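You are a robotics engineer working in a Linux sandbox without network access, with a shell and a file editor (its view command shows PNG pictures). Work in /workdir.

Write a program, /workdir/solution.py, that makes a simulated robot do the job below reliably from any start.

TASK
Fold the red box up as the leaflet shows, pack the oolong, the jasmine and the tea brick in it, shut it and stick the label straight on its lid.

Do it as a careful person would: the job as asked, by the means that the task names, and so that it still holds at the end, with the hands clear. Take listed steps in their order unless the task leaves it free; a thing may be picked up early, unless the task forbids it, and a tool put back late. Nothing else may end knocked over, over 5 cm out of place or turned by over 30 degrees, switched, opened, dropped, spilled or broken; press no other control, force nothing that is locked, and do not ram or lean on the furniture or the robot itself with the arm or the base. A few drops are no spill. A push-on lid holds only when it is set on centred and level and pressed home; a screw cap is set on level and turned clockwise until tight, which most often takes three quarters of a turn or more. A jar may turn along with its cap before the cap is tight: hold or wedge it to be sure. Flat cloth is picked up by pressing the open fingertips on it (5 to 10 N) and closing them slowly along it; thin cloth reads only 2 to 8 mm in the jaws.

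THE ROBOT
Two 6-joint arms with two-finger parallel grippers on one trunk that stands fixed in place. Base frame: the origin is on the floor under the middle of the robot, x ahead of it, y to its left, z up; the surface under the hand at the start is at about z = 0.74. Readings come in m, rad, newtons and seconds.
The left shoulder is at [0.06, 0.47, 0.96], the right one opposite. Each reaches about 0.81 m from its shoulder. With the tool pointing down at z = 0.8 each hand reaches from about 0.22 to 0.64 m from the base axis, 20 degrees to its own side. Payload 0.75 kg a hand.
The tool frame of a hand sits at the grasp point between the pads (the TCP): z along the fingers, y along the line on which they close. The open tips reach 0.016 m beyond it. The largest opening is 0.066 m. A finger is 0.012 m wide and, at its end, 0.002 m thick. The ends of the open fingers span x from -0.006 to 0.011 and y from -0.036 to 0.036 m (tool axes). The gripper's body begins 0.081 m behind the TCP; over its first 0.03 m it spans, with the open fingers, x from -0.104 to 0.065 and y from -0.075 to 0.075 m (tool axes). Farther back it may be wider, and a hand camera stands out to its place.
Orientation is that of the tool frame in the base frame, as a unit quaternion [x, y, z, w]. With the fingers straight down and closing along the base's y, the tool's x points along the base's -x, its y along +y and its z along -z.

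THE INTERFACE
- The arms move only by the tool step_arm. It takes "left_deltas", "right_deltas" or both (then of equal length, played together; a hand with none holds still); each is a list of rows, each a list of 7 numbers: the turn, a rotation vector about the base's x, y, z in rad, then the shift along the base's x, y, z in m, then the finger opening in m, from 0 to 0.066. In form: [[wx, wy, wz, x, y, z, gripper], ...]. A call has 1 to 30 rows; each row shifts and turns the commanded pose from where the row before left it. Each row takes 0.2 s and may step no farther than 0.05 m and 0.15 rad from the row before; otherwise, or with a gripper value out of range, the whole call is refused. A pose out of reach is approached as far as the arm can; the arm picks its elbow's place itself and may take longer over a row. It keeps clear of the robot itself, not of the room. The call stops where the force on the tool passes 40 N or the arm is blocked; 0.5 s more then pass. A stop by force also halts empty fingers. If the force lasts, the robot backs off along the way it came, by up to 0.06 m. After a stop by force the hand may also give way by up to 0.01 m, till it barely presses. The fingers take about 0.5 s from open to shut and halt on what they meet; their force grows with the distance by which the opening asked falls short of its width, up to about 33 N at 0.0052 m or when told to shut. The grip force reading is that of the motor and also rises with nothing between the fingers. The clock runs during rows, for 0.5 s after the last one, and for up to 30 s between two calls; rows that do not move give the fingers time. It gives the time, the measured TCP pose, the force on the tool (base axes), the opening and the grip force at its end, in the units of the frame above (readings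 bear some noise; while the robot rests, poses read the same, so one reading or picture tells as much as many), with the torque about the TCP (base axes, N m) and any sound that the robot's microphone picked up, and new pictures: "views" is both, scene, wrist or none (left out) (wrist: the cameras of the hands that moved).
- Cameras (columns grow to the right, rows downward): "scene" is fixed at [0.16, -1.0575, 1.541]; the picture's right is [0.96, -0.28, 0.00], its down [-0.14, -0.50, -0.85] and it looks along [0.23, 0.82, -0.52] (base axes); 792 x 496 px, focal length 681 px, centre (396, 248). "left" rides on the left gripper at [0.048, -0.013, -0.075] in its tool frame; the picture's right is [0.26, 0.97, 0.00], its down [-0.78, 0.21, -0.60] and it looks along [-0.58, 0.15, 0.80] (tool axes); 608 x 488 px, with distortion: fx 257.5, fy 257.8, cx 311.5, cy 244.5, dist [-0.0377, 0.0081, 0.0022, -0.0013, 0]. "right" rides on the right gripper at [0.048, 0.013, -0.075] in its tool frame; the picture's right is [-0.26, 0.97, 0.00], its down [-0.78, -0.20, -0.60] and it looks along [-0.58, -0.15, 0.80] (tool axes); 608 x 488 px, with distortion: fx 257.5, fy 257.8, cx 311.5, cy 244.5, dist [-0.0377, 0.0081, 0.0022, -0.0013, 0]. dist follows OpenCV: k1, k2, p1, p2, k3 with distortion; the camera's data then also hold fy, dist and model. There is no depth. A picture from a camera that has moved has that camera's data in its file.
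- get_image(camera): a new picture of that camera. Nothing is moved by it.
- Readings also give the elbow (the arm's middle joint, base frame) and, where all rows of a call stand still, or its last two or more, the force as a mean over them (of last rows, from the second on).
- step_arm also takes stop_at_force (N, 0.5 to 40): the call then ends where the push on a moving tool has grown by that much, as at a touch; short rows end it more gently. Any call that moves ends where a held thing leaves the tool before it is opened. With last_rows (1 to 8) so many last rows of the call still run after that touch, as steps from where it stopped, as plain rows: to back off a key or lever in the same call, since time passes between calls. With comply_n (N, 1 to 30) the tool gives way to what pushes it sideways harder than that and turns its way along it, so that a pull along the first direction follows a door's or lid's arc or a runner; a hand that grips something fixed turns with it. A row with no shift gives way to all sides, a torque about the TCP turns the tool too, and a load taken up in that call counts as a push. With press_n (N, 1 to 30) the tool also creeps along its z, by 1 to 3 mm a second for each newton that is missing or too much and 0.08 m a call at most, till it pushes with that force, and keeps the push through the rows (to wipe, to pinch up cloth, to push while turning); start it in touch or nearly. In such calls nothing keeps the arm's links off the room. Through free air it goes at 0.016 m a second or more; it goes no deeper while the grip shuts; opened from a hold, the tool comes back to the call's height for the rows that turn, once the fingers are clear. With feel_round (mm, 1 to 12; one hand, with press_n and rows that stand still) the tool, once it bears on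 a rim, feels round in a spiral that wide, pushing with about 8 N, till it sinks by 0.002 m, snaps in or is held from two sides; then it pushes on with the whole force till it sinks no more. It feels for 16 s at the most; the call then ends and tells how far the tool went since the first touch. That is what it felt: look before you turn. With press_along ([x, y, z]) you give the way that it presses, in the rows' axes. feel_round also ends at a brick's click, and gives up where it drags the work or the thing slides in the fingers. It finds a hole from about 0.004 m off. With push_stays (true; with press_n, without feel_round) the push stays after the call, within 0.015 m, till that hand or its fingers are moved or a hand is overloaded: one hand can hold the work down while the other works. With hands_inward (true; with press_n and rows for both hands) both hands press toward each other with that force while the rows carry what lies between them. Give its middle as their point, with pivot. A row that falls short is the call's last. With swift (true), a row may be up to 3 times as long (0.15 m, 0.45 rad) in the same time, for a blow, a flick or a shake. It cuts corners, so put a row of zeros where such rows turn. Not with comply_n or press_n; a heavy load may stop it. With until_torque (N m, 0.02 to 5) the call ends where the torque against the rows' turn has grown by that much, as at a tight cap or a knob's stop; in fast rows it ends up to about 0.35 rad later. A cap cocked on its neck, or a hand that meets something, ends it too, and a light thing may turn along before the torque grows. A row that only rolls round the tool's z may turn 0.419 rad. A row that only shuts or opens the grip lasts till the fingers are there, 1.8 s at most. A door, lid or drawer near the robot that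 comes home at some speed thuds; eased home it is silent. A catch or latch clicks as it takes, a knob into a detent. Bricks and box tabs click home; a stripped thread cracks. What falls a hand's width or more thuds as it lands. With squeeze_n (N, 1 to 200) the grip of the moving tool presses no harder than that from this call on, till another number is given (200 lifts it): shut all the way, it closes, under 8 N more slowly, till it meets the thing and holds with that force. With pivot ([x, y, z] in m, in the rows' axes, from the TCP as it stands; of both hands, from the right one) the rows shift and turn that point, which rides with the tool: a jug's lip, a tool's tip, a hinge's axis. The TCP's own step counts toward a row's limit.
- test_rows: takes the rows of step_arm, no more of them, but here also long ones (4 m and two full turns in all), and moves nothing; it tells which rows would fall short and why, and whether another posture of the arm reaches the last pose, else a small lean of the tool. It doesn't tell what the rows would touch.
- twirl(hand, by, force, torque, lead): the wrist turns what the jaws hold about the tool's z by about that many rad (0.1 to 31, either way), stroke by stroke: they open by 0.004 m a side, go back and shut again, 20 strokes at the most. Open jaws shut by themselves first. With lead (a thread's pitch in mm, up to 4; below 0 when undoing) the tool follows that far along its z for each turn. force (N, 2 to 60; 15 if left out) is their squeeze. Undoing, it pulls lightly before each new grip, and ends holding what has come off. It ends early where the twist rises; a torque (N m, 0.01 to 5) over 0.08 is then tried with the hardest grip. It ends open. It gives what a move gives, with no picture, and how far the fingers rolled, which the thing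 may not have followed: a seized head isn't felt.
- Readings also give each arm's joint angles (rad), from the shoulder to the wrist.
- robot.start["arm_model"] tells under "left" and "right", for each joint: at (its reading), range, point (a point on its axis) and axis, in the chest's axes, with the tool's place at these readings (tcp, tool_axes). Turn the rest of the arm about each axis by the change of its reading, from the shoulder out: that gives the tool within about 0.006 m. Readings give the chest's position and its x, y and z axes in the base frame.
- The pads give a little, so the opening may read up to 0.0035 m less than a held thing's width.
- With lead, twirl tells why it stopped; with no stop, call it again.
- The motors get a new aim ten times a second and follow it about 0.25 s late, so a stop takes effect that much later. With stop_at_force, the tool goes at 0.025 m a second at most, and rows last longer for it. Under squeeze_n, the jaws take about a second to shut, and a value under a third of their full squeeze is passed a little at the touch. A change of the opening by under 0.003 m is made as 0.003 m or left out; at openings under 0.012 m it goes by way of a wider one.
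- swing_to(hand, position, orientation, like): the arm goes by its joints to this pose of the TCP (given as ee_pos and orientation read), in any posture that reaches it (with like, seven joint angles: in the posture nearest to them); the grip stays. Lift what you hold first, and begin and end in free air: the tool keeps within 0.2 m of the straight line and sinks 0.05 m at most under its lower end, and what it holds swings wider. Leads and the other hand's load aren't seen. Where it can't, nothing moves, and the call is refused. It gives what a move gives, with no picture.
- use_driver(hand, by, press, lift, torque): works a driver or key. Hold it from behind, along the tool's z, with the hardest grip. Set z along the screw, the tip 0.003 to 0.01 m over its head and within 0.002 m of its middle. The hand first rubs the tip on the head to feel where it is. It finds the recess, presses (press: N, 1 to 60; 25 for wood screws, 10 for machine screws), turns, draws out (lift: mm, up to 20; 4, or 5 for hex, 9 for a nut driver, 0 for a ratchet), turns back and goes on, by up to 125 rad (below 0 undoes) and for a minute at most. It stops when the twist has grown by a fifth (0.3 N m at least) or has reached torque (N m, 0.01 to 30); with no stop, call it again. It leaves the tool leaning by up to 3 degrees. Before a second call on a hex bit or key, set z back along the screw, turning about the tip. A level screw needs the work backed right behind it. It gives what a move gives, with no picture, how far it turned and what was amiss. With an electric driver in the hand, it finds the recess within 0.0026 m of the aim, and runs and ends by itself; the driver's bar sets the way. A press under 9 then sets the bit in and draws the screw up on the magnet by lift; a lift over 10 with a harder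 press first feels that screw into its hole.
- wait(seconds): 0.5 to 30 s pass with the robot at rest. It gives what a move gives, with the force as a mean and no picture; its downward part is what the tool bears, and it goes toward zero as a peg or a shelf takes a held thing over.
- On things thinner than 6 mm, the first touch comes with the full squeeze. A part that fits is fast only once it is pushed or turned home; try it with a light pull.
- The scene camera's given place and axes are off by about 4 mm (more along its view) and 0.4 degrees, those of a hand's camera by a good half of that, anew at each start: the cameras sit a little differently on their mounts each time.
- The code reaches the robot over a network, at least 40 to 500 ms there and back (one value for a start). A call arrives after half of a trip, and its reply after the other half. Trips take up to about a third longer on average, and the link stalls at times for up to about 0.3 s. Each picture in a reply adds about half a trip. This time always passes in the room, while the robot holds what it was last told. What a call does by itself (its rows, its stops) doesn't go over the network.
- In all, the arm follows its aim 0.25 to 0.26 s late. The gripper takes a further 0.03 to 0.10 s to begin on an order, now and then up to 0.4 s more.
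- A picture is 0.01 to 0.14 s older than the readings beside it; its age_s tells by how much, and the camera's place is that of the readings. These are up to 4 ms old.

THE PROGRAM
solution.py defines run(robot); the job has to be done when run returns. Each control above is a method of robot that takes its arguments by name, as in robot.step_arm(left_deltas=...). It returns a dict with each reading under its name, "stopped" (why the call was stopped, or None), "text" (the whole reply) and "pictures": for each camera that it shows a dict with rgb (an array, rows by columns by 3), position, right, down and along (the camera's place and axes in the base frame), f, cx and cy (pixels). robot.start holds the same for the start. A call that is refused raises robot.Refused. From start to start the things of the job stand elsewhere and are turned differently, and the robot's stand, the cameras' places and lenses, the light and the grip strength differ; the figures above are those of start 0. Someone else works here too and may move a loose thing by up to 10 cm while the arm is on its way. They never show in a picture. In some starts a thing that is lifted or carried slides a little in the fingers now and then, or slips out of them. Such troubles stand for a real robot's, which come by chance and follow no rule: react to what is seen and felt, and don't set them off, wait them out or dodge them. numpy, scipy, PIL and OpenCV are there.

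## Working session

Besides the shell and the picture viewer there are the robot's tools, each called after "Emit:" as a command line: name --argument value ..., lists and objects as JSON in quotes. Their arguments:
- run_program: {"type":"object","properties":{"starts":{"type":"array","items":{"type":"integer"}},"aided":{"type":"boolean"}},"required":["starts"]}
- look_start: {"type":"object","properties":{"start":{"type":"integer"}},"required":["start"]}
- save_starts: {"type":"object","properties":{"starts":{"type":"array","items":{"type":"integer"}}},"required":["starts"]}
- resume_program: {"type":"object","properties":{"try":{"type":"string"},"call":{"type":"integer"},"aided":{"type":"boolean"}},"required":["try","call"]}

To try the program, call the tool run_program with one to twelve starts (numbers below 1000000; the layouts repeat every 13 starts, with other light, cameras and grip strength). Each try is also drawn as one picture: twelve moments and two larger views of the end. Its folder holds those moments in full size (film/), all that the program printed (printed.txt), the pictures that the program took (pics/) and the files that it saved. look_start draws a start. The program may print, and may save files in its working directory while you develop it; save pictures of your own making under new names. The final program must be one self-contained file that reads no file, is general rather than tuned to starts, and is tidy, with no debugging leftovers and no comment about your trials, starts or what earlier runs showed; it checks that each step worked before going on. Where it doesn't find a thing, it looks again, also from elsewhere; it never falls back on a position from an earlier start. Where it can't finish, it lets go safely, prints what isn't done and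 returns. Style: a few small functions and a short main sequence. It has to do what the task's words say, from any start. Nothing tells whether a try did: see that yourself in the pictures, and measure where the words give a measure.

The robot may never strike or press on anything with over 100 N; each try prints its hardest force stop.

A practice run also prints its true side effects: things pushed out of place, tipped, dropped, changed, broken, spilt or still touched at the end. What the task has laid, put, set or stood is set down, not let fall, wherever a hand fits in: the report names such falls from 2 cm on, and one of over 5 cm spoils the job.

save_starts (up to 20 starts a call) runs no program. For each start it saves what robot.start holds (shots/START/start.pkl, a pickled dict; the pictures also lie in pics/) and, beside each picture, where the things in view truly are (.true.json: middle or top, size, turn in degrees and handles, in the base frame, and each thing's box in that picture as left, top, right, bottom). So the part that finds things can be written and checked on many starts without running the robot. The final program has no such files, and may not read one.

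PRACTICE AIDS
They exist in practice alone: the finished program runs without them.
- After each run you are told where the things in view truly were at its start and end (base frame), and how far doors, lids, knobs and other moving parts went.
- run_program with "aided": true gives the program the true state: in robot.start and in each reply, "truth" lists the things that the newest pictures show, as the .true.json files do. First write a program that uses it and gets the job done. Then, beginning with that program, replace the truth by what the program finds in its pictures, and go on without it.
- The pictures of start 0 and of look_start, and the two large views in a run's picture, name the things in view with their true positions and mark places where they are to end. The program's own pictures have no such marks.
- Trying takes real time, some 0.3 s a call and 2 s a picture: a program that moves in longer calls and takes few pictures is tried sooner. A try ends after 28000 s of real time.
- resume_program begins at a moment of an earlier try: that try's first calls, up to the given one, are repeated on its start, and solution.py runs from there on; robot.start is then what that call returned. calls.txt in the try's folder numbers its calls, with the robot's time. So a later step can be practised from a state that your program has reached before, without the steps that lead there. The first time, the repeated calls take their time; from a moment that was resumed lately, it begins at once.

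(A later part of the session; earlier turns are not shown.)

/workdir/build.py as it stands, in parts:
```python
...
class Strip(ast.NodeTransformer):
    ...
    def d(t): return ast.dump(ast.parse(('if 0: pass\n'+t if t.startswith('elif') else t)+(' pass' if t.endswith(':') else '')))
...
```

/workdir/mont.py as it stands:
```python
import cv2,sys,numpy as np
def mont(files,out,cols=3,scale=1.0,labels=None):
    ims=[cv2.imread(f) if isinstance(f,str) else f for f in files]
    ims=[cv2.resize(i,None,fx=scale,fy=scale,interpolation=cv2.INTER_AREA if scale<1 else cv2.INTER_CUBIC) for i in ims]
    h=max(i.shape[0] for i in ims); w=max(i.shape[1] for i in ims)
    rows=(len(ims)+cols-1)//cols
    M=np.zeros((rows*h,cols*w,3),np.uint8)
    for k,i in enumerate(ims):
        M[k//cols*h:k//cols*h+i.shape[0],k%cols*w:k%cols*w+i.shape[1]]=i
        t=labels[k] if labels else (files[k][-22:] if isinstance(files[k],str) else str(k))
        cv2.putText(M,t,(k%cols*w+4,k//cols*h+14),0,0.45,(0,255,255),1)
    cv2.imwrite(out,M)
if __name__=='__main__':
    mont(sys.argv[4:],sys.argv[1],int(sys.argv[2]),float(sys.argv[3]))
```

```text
truly, at the start (base frame, m): red box middle [0.391, -0.052, 0.741], turned -78.0 degrees; oolong middle [0.426, 0.23, 0.758], turned -20.0 degrees; red box inside top [0.395, -0.051, 0.743], turned -78.0 degrees; jasmine middle [0.458, 0.33, 0.758], turned -70.0 degrees; tea brick middle [0.56, 0.278, 0.751], turned -103.0 degrees; label middle [0.614, -0.353, 0.815], turned -59.0 degrees; red box front wall middle [0.316, -0.068, 0.741], turned to 0.0 degrees (shut 90.0, open 0.0); red box right front ear middle [0.341, -0.178, 0.741], turned to -0.0 degrees (shut 90.0, open 0.0); red box left inner wall middle [0.353, 0.12, 0.741], turned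 to 0.0 degrees (shut 90.0, open 0.0); red box left wall top middle [0.359, 0.093, 0.741], turned to -0.0 degrees (shut 90.0, open 0.0); red box right outer wall middle [0.417, -0.168, 0.741], turned to -0.0 degrees (shut 90.0, open 0.0); red box left outer wall middle [0.365, 0.064, 0.741], turned to -0.0 degrees (shut 90.0, open 0.0); red box right wall top middle [0.423, -0.196, 0.741], turned to -0.0 degrees (shut 90.0, open 0.0); red box left back ear middle [0.441, 0.074, 0.741], turned to 0.0 degrees (shut 90.0, open 0.0); red box right inner wall middle [0.429, -0.224, 0.741], turned to 0.0 degrees (shut 90.0, open 0.0); red box back wall middle [0.466, -0.035, 0.741], turned to -0.0 degrees (shut 90.0, open 0.0)
truly, at the end (base frame, m): red box middle [0.361, 0.027, 0.741], turned -96.0 degrees; label middle [0.359, 0.006, 0.792], turned -97.0 degrees; red box right wall top middle [0.351, -0.062, 0.792], turned to 91.3 degrees (shut 90.0, open 0.0); red box left wall top middle [0.371, 0.117, 0.792], turned to 92.1 degrees (shut 90.0, open 0.0); red box right outer wall middle [0.35, -0.066, 0.767], turned to 89.4 degrees (shut 90.0, open 0.0); red box left outer wall middle [0.371, 0.12, 0.767], turned to 89.4 degrees (shut 90.0, open 0.0); red box right lid wing middle [0.352, -0.052, 0.772], turned to 97.5 degrees (shut 90.0, open 0.0); red box right inner wall middle [0.351, -0.059, 0.768], turned to 87.9 degrees (shut 90.0, open 0.0); red box left inner wall middle [0.37, 0.113, 0.768], turned to 87.1 degrees (shut 90.0, open 0.0); red box lid middle [0.361, 0.027, 0.79], turned to 91.5 degrees (shut 90.0, open 0.0); red box front wall middle [0.309, 0.033, 0.767], turned to 89.3 degrees (shut 90.0, open 0.0); red box tuck flap middle [0.312, 0.033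, 0.766], turned to 88.0 degrees (shut 90.0, open 0.0); red box back wall middle [0.411, 0.022, 0.767], turned to 91.2 degrees (shut 90.0, open 0.0); leaflet middle [0.728, 0.103, 0.873], turned -84.0 degrees; label feeder middle [0.665, -0.322, 0.777], turned -59.0 degrees
truly, parts that move: red box front wall turns from 90 (shut) to 0 (open) degrees: 0 at the start, 0 to 143.9 on the way, 89.3 at the end; red box right front ear turns from 90 (shut) to 0 (open) degrees: -0 at the start, -9.1 to 144.9 on the way, 89.4 at the end; red box left inner wall turns from 90 (shut) to 0 (open) degrees: 0 at the start, 0 to 139 on the way, 87.1 at the end; red box left wall top turns from 90 (shut) to 0 (open) degrees: -0 at the start, -0.8 to 93.4 on the way, 92.1 at the end; red box right outer wall turns from 90 (shut) to 0 (open) degrees: -0 at the start, -0.3 to 90.6 on the way, 89.4 at the end; red box left outer wall turns from 90 (shut) to 0 (open) degrees: -0 at the start, -0.3 to 90.6 on the way, 89.4 at the end; red box right wall top turns from 90 (shut) to 0 (open) degrees: -0 at the start, -0.2 to 93.3 on the way, 91.3 at the end; red box left back ear turns from 90 (shut) to 0 (open) degrees: 0 at the start, -24.6 to 157.8 on the way, 89.4 at the end
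The box is folded, packed, shut and labelled.

start 131: the program ran to its end; ended at 1471 s after 729 calls; force stops 0; side effects: none; picture: runs/114_start131/film.png
truly, at the start (base frame, m): red box middle [0.383, 0.007, 0.741], turned -121.0 degrees; oolong middle [0.57, 0.262, 0.758], turned 23.0 degrees; red box inside top [0.386, 0.005, 0.743], turned -121.0 degrees; jasmine middle [0.295, 0.227, 0.758], turned -103.0 degrees; tea brick middle [0.479, 0.314, 0.751], turned -87.0 degrees; label middle [0.41, -0.326, 0.815], turned -105.0 degrees; red box left front ear middle [0.376, 0.142, 0.741], turned to -0.0 degrees (shut 90.0, open 0.0); red box left inner wall middle [0.474, 0.157, 0.741], turned to 0.0 degrees (shut 90.0, open 0.0); red box left wall top middle [0.459, 0.133, 0.741], turned to -0.0 degrees (shut 90.0, open 0.0); red box left outer wall middle [0.444, 0.109, 0.741], turned to -0.0 degrees (shut 90.0, open 0.0); red box right outer wall middle [0.321, -0.095, 0.741], turned to -0.0 degrees (shut 90.0, open 0.0); red box right wall top middle [0.306, -0.12, 0.741], turned to -0.0 degrees (shut 90.0, open 0.0); red box right back ear middle [0.389, -0.128, 0.741], turned to 0.0 degrees (shut 90.0, open 0.0); red box right inner wall middle [0.291, -0.144, 0.741], turned to 0.0 degrees (shut 90.0, open 0.0); red box front wall middle [0.317, 0.047, 0.741], turned to 0.0 degrees (shut 90.0, open 0.0); red box left back ear middle [0.505, 0.064, 0.741], turned to 0.0 degrees (shut 90.0, open 0.0)
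truly, at the end (base frame, m): red box middle [0.353, 0.05, 0.741], turned -89.0 degrees; label middle [0.356, 0.03, 0.792], turned -89.0 degrees; red box right wall top middle [0.354, -0.04, 0.792], turned to 91.5 degrees (shut 90.0, open 0.0); red box left wall top middle [0.352, 0.14, 0.792], turned to 92.5 degrees (shut 90.0, open 0.0); red box right outer wall middle [0.354, -0.044, 0.767], turned to 89.4 degrees (shut 90.0, open 0.0); red box right lid wing middle [0.355, -0.029, 0.772], turned to 98.2 degrees (shut 90.0, open 0.0); red box left outer wall middle [0.352, 0.144, 0.767], turned to 89.5 degrees (shut 90.0, open 0.0); red box right inner wall middle [0.354, -0.036, 0.768], turned to 87.7 degrees (shut 90.0, open 0.0); red box left inner wall middle [0.352, 0.136, 0.767], turned to 86.6 degrees (shut 90.0, open 0.0); red box lid middle [0.354, 0.05, 0.79], turned to 91.5 degrees (shut 90.0, open 0.0); red box front wall middle [0.302, 0.049, 0.767], turned to 89.3 degrees (shut 90.0, open 0.0); red box tuck flap middle [0.305, 0.049, 0.766], turned to 88.0 degrees (shut 90.0, open 0.0); red box back wall middle [0.404, 0.051, 0.767], turned to 91.2 degrees (shut 90.0, open 0.0); label feeder middle [0.468, -0.341, 0.777], turned -105.0 degrees
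truly, parts that move: red box left front ear turns from 90 (shut) to 0 (open) degrees: -0 at the start, -23 to 161.6 on the way, 89.4 at the end; red box left inner wall turns from 90 (shut) to 0 (open) degrees: 0 at the start, 0 to 137.2 on the way, 86.6 at the end; red box left wall top turns from 90 (shut) to 0 (open) degrees: -0 at the start, -0.4 to 93.7 on the way, 92.5 at the end; red box left outer wall turns from 90 (shut) to 0 (open) degrees: -0 at the start, -0.3 to 90.7 on the way, 89.5 at the end; red box right outer wall turns from 90 (shut) to 0 (open) degrees: -0 at the start, -0.3 to 90.6 on the way, 89.4 at the end; red box right wall top turns from 90 (shut) to 0 (open) degrees: -0 at the start, -0.8 to 93.4 on the way, 91.5 at the end; red box right back ear turns from 90 (shut) to 0 (open) degrees: 0 at the start, -1.1 to 145.9 on the way, 89.4 at the end; red box right inner wall turns from 90 (shut) to 0 (open) degrees: 0 at the start, 0 to 139.5 on the way, 87.7 at the end
The box is folded, packed, shut and labelled.

start 132: the program ran to its end; ended at 1321 s after 744 calls; force stops 0; side effects: none; picture: runs/114_start132/film.png
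truly, at the start (base frame, m): red box middle [0.394, 0.049, 0.741], turned -100.0 degrees; oolong middle [0.266, 0.235, 0.758], turned 122.0 degrees; red box inside top [0.398, 0.048, 0.743], turned -100.0 degrees; jasmine middle [0.618, 0.382, 0.758], turned 112.0 degrees; tea brick middle [0.508, 0.286, 0.751], turned 75.0 degrees; label middle [0.549, -0.314, 0.815], turned -105.0 degrees; red box right wall top middle [0.369, -0.097, 0.741], turned to -0.0 degrees (shut 90.0, open 0.0); red box right outer wall middle [0.374, -0.069, 0.741], turned to -0.0 degrees (shut 90.0, open 0.0); red box right inner wall middle [0.364, -0.125, 0.741], turned to 0.0 degrees (shut 90.0, open 0.0); red box right front ear middle [0.3, -0.049, 0.741], turned to -0.0 degrees (shut 90.0, open 0.0); red box right back ear middle [0.449, -0.075, 0.741], turned to 0.0 degrees (shut 90.0, open 0.0); red box left front ear middle [0.338, 0.172, 0.741], turned to -0.0 degrees (shut 90.0, open 0.0); red box left inner wall middle [0.424, 0.222, 0.741], turned to 0.0 degrees (shut 90.0, open 0.0); red box left wall top middle [0.419, 0.194, 0.741], turned to -0.0 degrees (shut 90.0, open 0.0); red box left outer wall middle [0.414, 0.166, 0.741], turned to -0.0 degrees (shut 90.0, open 0.0); red box front wall middle [0.318, 0.062, 0.741], turned to 0.0 degrees (shut 90.0, open 0.0)
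truly, at the end (base frame, m): red box middle [0.368, 0.03, 0.741], turned -96.0 degrees; label middle [0.368, 0.008, 0.792], turned -98.0 degrees; red box left wall top middle [0.377, 0.119, 0.792], turned to 91.7 degrees (shut 90.0, open 0.0); red box right wall top middle [0.359, -0.06, 0.792], turned to 91.4 degrees (shut 90.0, open 0.0); red box left outer wall middle [0.377, 0.123, 0.767], turned to 89.4 degrees (shut 90.0, open 0.0); red box right outer wall middle [0.359, -0.064, 0.767], turned to 89.4 degrees (shut 90.0, open 0.0); red box left inner wall middle [0.377, 0.116, 0.768], turned to 87.5 degrees (shut 90.0, open 0.0); red box right lid wing middle [0.361, -0.05, 0.772], turned to 97.6 degrees (shut 90.0, open 0.0); red box right inner wall middle [0.36, -0.056, 0.768], turned to 87.8 degrees (shut 90.0, open 0.0); red box lid middle [0.369, 0.029, 0.79], turned to 91.5 degrees (shut 90.0, open 0.0); red box front wall middle [0.317, 0.035, 0.767], turned to 89.3 degrees (shut 90.0, open 0.0); red box tuck flap middle [0.32, 0.034, 0.766], turned to 88.0 degrees (shut 90.0, open 0.0); red box back wall middle [0.419, 0.025, 0.767], turned to 91.2 degrees (shut 90.0, open 0.0); label feeder middle [0.607, -0.33, 0.777], turned -105.0 degrees
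truly, parts that move: red box right wall top turns from 90 (shut) to 0 (open) degrees: -0 at the start, -1.2 to 93.2 on the way, 91.4 at the end; red box right outer wall turns from 90 (shut) to 0 (open) degrees: -0 at the start, -0.3 to 90.6 on the way, 89.4 at the end; red box right inner wall turns from 90 (shut) to 0 (open) degrees: 0 at the start, 0 to 135.5 on the way, 87.8 at the end; red box right front ear turns from 90 (shut) to 0 (open) degrees: -0 at the start, -8.6 to 151.7 on the way, 89.4 at the end; red box right back ear turns from 90 (shut) to 0 (open) degrees: 0 at the start, -1.2 to 156.4 on the way, 89.4 at the end; red box left front ear turns from 90 (shut) to 0 (open) degrees: -0 at the start, -21 to 161.6 on the way, 89.4 at the end; red box left inner wall turns from 90 (shut) to 0 (open) degrees: 0 at the start, 0 to 136.9 on the way, 87.5 at the end; red box left wall top turns from 90 (shut) to 0 (open) degrees: -0 at the start, -0.3 to 93.2 on the way, 91.7 at the end
The box is folded, packed, shut and labelled.

start 133: the program ran to its end; ended at 1453 s after 758 calls; force stops 0; side effects: none; picture: runs/114_start133/film.png
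truly, at the start (base frame, m): red box middle [0.354, 0.047, 0.741], turned -114.0 degrees; oolong middle [0.264, 0.317, 0.758], turned 71.0 degrees; red box inside top [0.358, 0.045, 0.743], turned -114.0 degrees; jasmine middle [0.382, 0.312, 0.758], turned 47.0 degrees; tea brick middle [0.524, 0.263, 0.751], turned 8.0 degrees; label middle [0.46, -0.384, 0.815], turned -61.0 degrees; red box right back ear middle [0.379, -0.086, 0.741], turned to 0.0 degrees (shut 90.0, open 0.0); red box right wall top middle [0.295, -0.089, 0.741], turned to -0.0 degrees (shut 90.0, open 0.0); red box right outer wall middle [0.307, -0.062, 0.741], turned to -0.0 degrees (shut 90.0, open 0.0); red box right inner wall middle [0.284, -0.114, 0.741], turned to 0.0 degrees (shut 90.0, open 0.0); red box left front ear middle [0.33, 0.18, 0.741], turned to -0.0 degrees (shut 90.0, open 0.0); red box left wall top middle [0.414, 0.182, 0.741], turned to -0.0 degrees (shut 90.0, open 0.0); red box left inner wall middle [0.425, 0.208, 0.741], turned to 0.0 degrees (shut 90.0, open 0.0); red box left outer wall middle [0.402, 0.156, 0.741], turned to -0.0 degrees (shut 90.0, open 0.0); red box right lid wing middle [0.455, -0.107, 0.741], turned to 0.0 degrees (shut 90.0, open 0.0); red box right front ear middle [0.24, -0.026, 0.741], turned to -0.0 degrees (shut 90.0, open 0.0)
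truly, at the end (base frame, m): red box middle [0.357, 0.029, 0.741], turned -94.0 degrees; label middle [0.357, 0.007, 0.792], turned -94.0 degrees; red box left wall top middle [0.364, 0.119, 0.792], turned to 92.0 degrees (shut 90.0, open 0.0); red box right wall top middle [0.351, -0.061, 0.793], turned to 88.4 degrees (shut 90.0, open 0.0); red box left outer wall middle [0.364, 0.122, 0.767], turned to 89.4 degrees (shut 90.0, open 0.0); red box left inner wall middle [0.364, 0.115, 0.768], turned to 87.2 degrees (shut 90.0, open 0.0); red box right outer wall middle [0.35, -0.064, 0.767], turned to 89.4 degrees (shut 90.0, open 0.0); red box right inner wall middle [0.351, -0.057, 0.768], turned to 90.8 degrees (shut 90.0, open 0.0); red box right lid wing middle [0.352, -0.05, 0.772], turned to 98.3 degrees (shut 90.0, open 0.0); red box lid middle [0.358, 0.029, 0.79], turned to 91.5 degrees (shut 90.0, open 0.0); red box front wall middle [0.306, 0.033, 0.767], turned to 89.3 degrees (shut 90.0, open 0.0); red box tuck flap middle [0.309, 0.033, 0.766], turned to 88.0 degrees (shut 90.0, open 0.0); red box back wall middle [0.408, 0.025, 0.767], turned to 91.2 degrees (shut 90.0, open 0.0); label feeder middle [0.512, -0.355, 0.777], turned -61.0 degrees; leaflet middle [0.719, 0.06, 0.873], turned -95.0 degrees
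truly, parts that move: red box right back ear turns from 90 (shut) to 0 (open) degrees: 0 at the start, -1.1 to 152 on the way, 89.4 at the end; red box right wall top turns from 90 (shut) to 0 (open) degrees: -0 at the start, -0.8 to 90.1 on the way, 88.4 at the end; red box right outer wall turns from 90 (shut) to 0 (open) degrees: -0 at the start, -0.3 to 90.8 on the way, 89.4 at the end; red box right inner wall turns from 90 (shut) to 0 (open) degrees: 0 at the start, 0 to 136.2 on the way, 90.8 at the end; red box left front ear turns from 90 (shut) to 0 (open) degrees: -0 at the start, -19.8 to 166.1 on the way, 89.4 at the end; red box left wall top turns from 90 (shut) to 0 (open) degrees: -0 at the start, -0.3 to 93.3 on the way, 92 at the end; red box left inner wall turns from 90 (shut) to 0 (open) degrees: 0 at the start, 0 to 136.4 on the way, 87.2 at the end; red box left outer wall turns from 90 (shut) to 0 (open) degrees: -0 at the start, -0.3 to 90.8 on the way, 89.4 at the end
The box is folded, packed, shut and labelled.

start 134: the program ran to its end; ended at 1395 s after 750 calls; force stops 0; side effects: none; picture: runs/114_start134/film.png
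truly, at the start (base frame, m): red box middle [0.365, 0.028, 0.741], turned -94.0 degrees; oolong middle [0.645, 0.185, 0.758], turned -96.0 degrees; red box inside top [0.369, 0.027, 0.743], turned -94.0 degrees; jasmine middle [0.603, 0.337, 0.758], turned -38.0 degrees; tea brick middle [0.442, 0.259, 0.751], turned 72.0 degrees; label middle [0.486, -0.348, 0.815], turned -104.0 degrees; red box right outer wall middle [0.355, -0.091, 0.741], turned to -0.0 degrees (shut 90.0, open 0.0); red box right wall top middle [0.353, -0.12, 0.741], turned to 0.0 degrees (shut 90.0, open 0.0); red box right front ear middle [0.28, -0.078, 0.741], turned to -0.0 degrees (shut 90.0, open 0.0); red box right inner wall middle [0.351, -0.148, 0.741], turned to 0.0 degrees (shut 90.0, open 0.0); red box right back ear middle [0.431, -0.09, 0.741], turned to 0.0 degrees (shut 90.0, open 0.0); red box front wall middle [0.288, 0.034, 0.741], turned to 0.0 degrees (shut 90.0, open 0.0); red box back wall middle [0.442, 0.022, 0.741], turned to -0.0 degrees (shut 90.0, open 0.0); red box right lid wing middle [0.51, -0.084, 0.741], turned to 0.0 degrees (shut 90.0, open 0.0); red box lid middle [0.517, 0.016, 0.741], turned to -0.0 degrees (shut 90.0, open 0.0); red box left outer wall middle [0.374, 0.146, 0.741], turned to -0.0 degrees (shut 90.0, open 0.0)
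truly, at the end (base frame, m): red box middle [0.356, 0.027, 0.741], turned -95.0 degrees; label middle [0.355, 0.006, 0.792], turned -95.0 degrees; red box left wall top middle [0.365, 0.117, 0.792], turned to 91.7 degrees (shut 90.0, open 0.0); red box right wall top middle [0.348, -0.063, 0.792], turned to 91.7 degrees (shut 90.0, open 0.0); red box left outer wall middle [0.365, 0.12, 0.767], turned to 89.4 degrees (shut 90.0, open 0.0); red box left inner wall middle [0.364, 0.113, 0.768], turned to 87.5 degrees (shut 90.0, open 0.0); red box right outer wall middle [0.348, -0.066, 0.767], turned to 89.4 degrees (shut 90.0, open 0.0); red box right lid wing middle [0.349, -0.052, 0.772], turned to 97.7 degrees (shut 90.0, open 0.0); red box right inner wall middle [0.348, -0.059, 0.768], turned to 87.5 degrees (shut 90.0, open 0.0); red box lid middle [0.357, 0.027, 0.79], turned to 91.5 degrees (shut 90.0, open 0.0); red box front wall middle [0.305, 0.032, 0.767], turned to 89.3 degrees (shut 90.0, open 0.0); red box tuck flap middle [0.308, 0.031, 0.766], turned to 88.0 degrees (shut 90.0, open 0.0); red box back wall middle [0.407, 0.022, 0.767], turned to 91.2 degrees (shut 90.0, open 0.0); label feeder middle [0.545, -0.363, 0.777], turned -104.0 degrees
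truly, parts that move: red box right outer wall turns from 90 (shut) to 0 (open) degrees: -0 at the start, -0.3 to 90.6 on the way, 89.4 at the end; red box right wall top turns from 90 (shut) to 0 (open) degrees: 0 at the start, 0 to 93.6 on the way, 91.7 at the end; red box right front ear turns from 90 (shut) to 0 (open) degrees: -0 at the start, -20.9 to 159.1 on the way, 89.4 at the end; red box right inner wall turns from 90 (shut) to 0 (open) degrees: 0 at the start, 0 to 137.6 on the way, 87.5 at the end; red box right back ear turns from 90 (shut) to 0 (open) degrees: 0 at the start, -1.2 to 148.4 on the way, 89.4 at the end; red box front wall turns from 90 (shut) to 0 (open) degrees: 0 at the start, 0 to 143.9 on the way, 89.3 at the end; red box back wall turns from 90 (shut) to 0 (open) degrees: -0 at the start, -0 to 142.2 on the way, 91.2 at the end; red box right lid wing turns from 90 (shut) to 0 (open) degrees: 0 at the start, 0 to 165.2 on the way, 97.7 at the end
The box is folded, packed, shut and labelled.

start 135: the program ran to its end; ended at 1613 s after 828 calls; force stops 0; side effects: none; picture: runs/114_start135/film.png
truly, at the start (base frame, m): red box middle [0.554, -0.016, 0.741], turned 90.0 degrees; oolong middle [0.499, 0.287, 0.758], turned -98.0 degrees; red box inside top [0.55, -0.016, 0.743], turned 90.0 degrees; jasmine middle [0.47, 0.379, 0.758], turned -46.0 degrees; tea brick middle [0.354, 0.27, 0.751], turned 40.0 degrees; label middle [0.411, -0.364, 0.815], turned -83.0 degrees; red box left lid wing middle [0.401, -0.116, 0.741], turned to 0.0 degrees (shut 90.0, open 0.0); red box tuck flap middle [0.33, -0.015, 0.741], turned to -0.0 degrees (shut 90.0, open 0.0); red box lid middle [0.402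, -0.016, 0.741], turned to -0.0 degrees (shut 90.0, open 0.0); red box left back ear middle [0.478, -0.128, 0.741], turned to 0.0 degrees (shut 90.0, open 0.0); red box back wall middle [0.477, -0.016, 0.741], turned to -0.0 degrees (shut 90.0, open 0.0); red box right lid wing middle [0.401, 0.085, 0.741], turned to 0.0 degrees (shut 90.0, open 0.0); red box right back ear middle [0.479, 0.096, 0.741], turned to 0.0 degrees (shut 90.0, open 0.0); red box left outer wall middle [0.554, -0.135, 0.741], turned to -0.0 degrees (shut 90.0, open 0.0); red box left wall top middle [0.554, -0.164, 0.741], turned to -0.0 degrees (shut 90.0, open 0.0); red box left inner wall middle [0.554, -0.192, 0.741], turned to 0.0 degrees (shut 90.0, open 0.0)
truly, at the end (base frame, m): red box middle [0.358, 0.031, 0.741], turned -99.0 degrees; label middle [0.351, 0.009, 0.792], turned -98.0 degrees; red box left wall top middle [0.372, 0.12, 0.792], turned to 92.9 degrees (shut 90.0, open 0.0); red box right wall top middle [0.343, -0.058, 0.792], turned to 91.8 degrees (shut 90.0, open 0.0); red box left outer wall middle [0.373, 0.123, 0.767], turned to 89.5 degrees (shut 90.0, open 0.0); red box left inner wall middle [0.372, 0.116, 0.767], turned to 86.3 degrees (shut 90.0, open 0.0); red box right outer wall middle [0.343, -0.061, 0.767], turned to 89.4 degrees (shut 90.0, open 0.0); red box right lid wing middle [0.346, -0.048, 0.772], turned to 96.5 degrees (shut 90.0, open 0.0); red box right inner wall middle [0.344, -0.054, 0.768], turned to 87.4 degrees (shut 90.0, open 0.0); red box lid middle [0.358, 0.031, 0.79], turned to 91.5 degrees (shut 90.0, open 0.0); red box front wall middle [0.307, 0.039, 0.767], turned to 89.3 degrees (shut 90.0, open 0.0); red box tuck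 flap middle [0.31, 0.039, 0.766], turned to 88.0 degrees (shut 90.0, open 0.0); red box back wall middle [0.408, 0.023, 0.767], turned to 91.2 degrees (shut 90.0, open 0.0); label feeder middle [0.471, -0.357, 0.777], turned -83.0 degrees
truly, parts that move: red box left lid wing turns from 90 (shut) to 0 (open) degrees: 0 at the start, 0 to 165.5 on the way, 98.5 at the end; red box tuck flap turns from 90 (shut) to 0 (open) degrees: -0 at the start, -0 to 121 on the way, 88 at the end; red box lid turns from 90 (shut) to 0 (open) degrees: -0 at the start, -1.3 to 91.5 on the way, 91.5 at the end; red box left back ear turns from 90 (shut) to 0 (open) degrees: 0 at the start, -25.6 to 154.5 on the way, 89.4 at the end; red box back wall turns from 90 (shut) to 0 (open) degrees: -0 at the start, -0.1 to 142.9 on the way, 91.2 at the end; red box right lid wing turns from 90 (shut) to 0 (open) degrees: 0 at the start, 0 to 164.3 on the way, 96.5 at the end; red box right back ear turns from 90 (shut) to 0 (open) degrees: 0 at the start, -1.2 to 147.8 on the way, 89.4 at the end; red box left outer wall turns from 90 (shut) to 0 (open) degrees: -0 at the start, -0.3 to 90.7 on the way, 89.5 at the end
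The box is folded, packed, shut and labelled.
```

```bash
cd /workdir; mkdir -p bak5 && cp core.py vis.py room.py find.py geo.py scan.py shift.py carry.py job.py docs.py build.py final.py bak5/; python3 vfy.py runs/114_start* && python3 - <<'E'
import numpy as np,glob,cv2
from mont import mont
D={124:(.355,.037,-97,.352,.016,-97),125:(.362,.058,-96,.361,.036,-97),126:(.362,.037,-98,.359,.015,-98),127:(.354,.035,-96,.348,.017,-94),128:(.362,.037,-96,.360,.014,-96),129:(.357,.033,-96,.354,.014,-96),130:(.361,.027,-96,.359,.006,-97),131:(.354,.050,-89,.356,.030,-89),132:(.369,.029,-96,.368,.008,-98),133:(.358,.029,-94,.357,.007,-94),134:(.357,.027,-95,.355,.006,-95),135:(.358,.031,-99,.351,.009,-98)}
for k,(x,y,a,lx,ly,la) in D.items():
    c,s=np.cos(np.radians(a)),np.sin(np.radians(a)); d=np.array([lx-x,ly-y])*1000
    print(k,'u %.1f v %.1f turn %d'%(d@[c,s],d@[-s,c],la-a))
fs=[sorted(glob.glob(f'runs/114_start{k}/film/11_*'))[0] for k in D]
mont(fs,'v/b.png',4,0.42,[str(k) for k in D])
E
cut -d' ' -f4- runs/114_start*/calls.txt | sort | uniq -c | sort -rn | head; cat runs/114_start*/printed.txt | sort | uniq -c; cmp solution.py runs/114_start135/solution.py && echo same; grep -n "open(\|pickle\|truth\|import os\|np.load\|imwrite" solution.py
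```

```text
124 u 21.2 v -0.4 turn 0
125 u 22.0 v 1.3 turn -1
126 u 22.2 v 0.1 turn 0
127 u 18.5 v -4.1 turn 2
128 u 23.1 v 0.4 turn 0
129 u 19.2 v -1.0 turn 0
130 u 21.1 v 0.2 turn -1
131 u 20.0 v 1.7 turn 0
132 u 21.0 v 1.2 turn -2
133 u 22.0 v 0.5 turn 0
134 u 21.1 v -0.2 turn 0
135 u 22.8 v -3.5 turn 1
   6943 step_arm
   1756 get_image
    266 swing_to
    205 wait
     12 The box is folded, packed, shut and labelled.
same
2275:def slide_open(rig):
```

View /workdir/v/a.png

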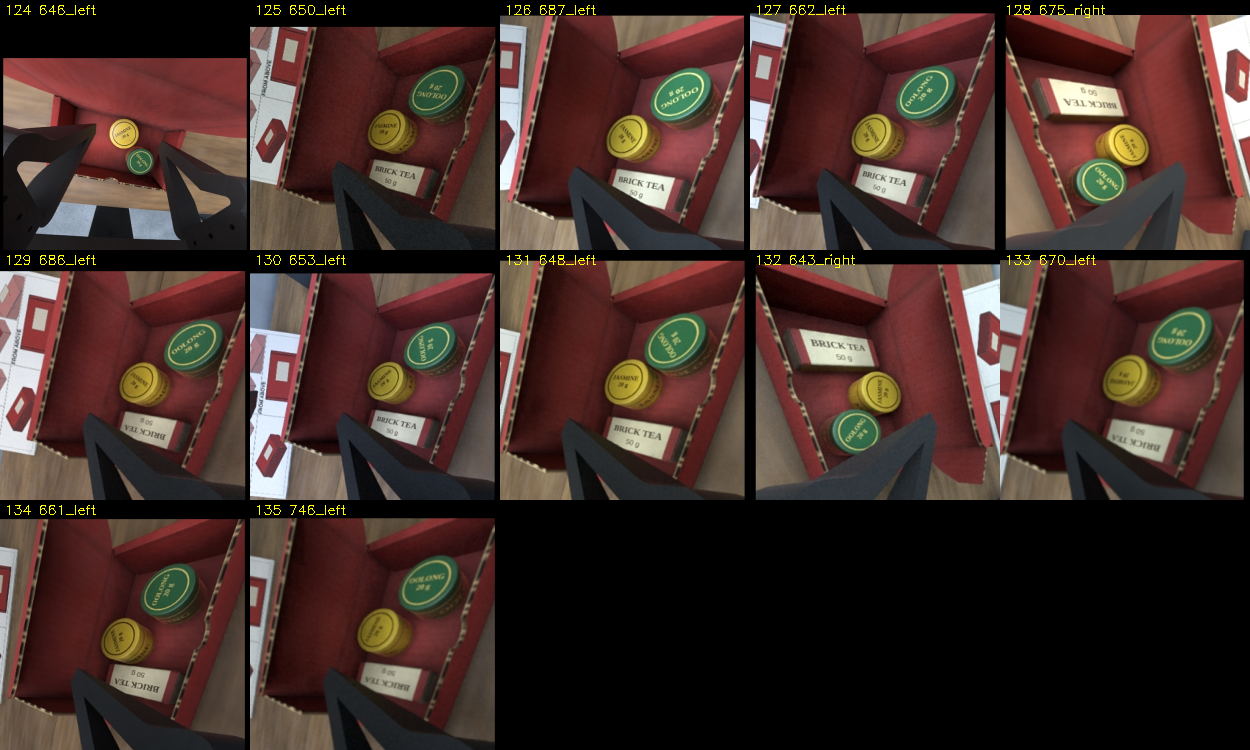

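View /workdir/v/b.png

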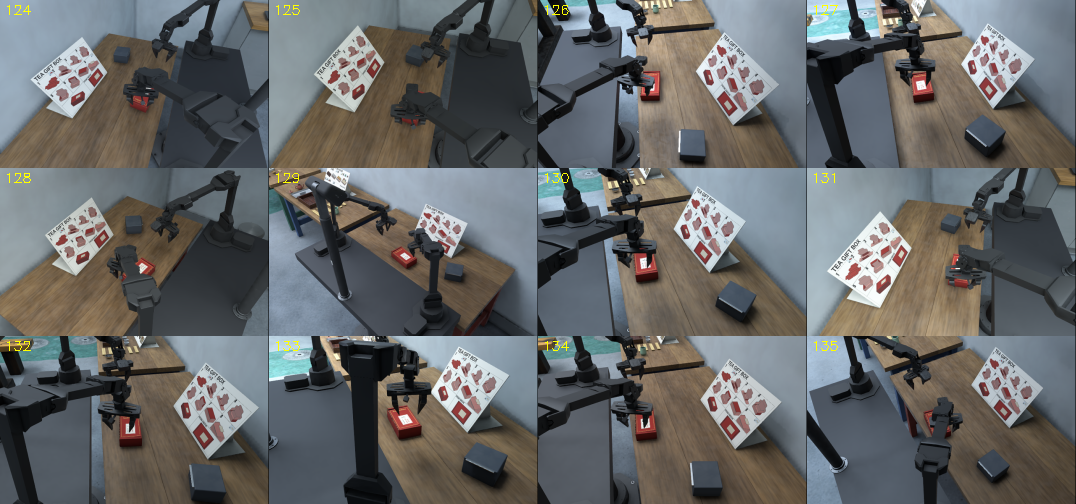

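```bash
cd /workdir && ls runs/114_start124/pics | grep png | awk -F_ '$1>=646' | tr '\n' ' '; python3 - <<'E'
import glob
from mont import mont
fs=sorted(glob.glob('runs/114_start124/pics/*.png'),key=lambda f:int(f.split('/')[-1].split('_')[0]))
fs=[f for f in fs if 646<int(f.split('/')[-1].split('_')[0])<760]
fs=fs[::max(1,len(fs)//8)][:8]
mont(fs,'v/a.png',4,0.5,[f.split('/')[-1] for f in fs])
E
```

```text
646_left.png 649_left.png 652_left.png 661_right.png 666_right.png 667_left.png 671_left.png 672_right.png 674_right.png 696_left.png 697_right.png 699_right.png 707_left.png 726_left.png 727_right.png 729_left.png 738_right.png 758_left.png 759_right.png 779_left.png 780_right.png 804_left.png 805_right.png 807_left.png 810_right.png 824_left.png 827_left.png 867_left.png 870_left.png 871_right.png 873_left.png 
```

View /workdir/v/a.png

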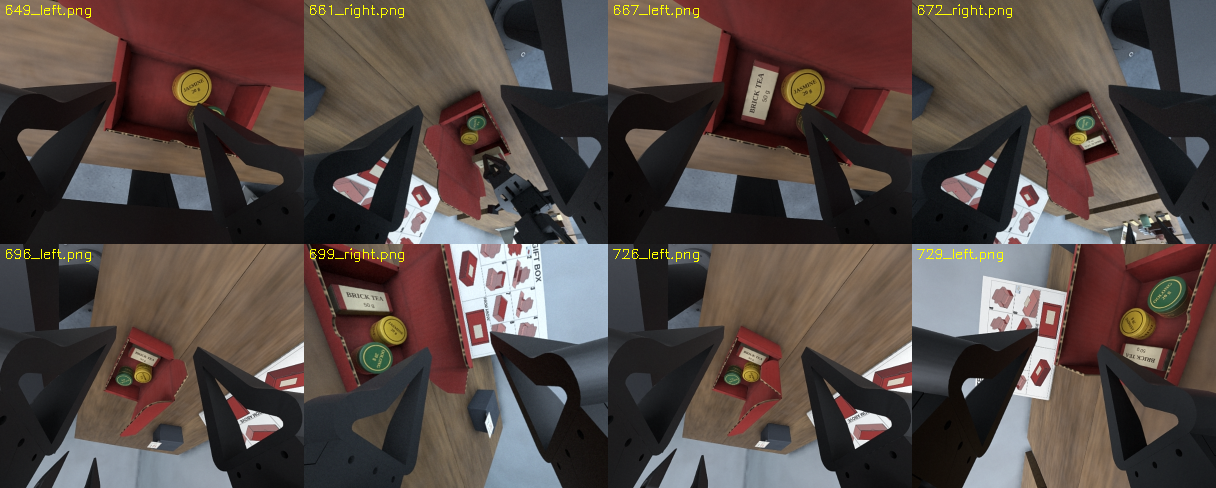

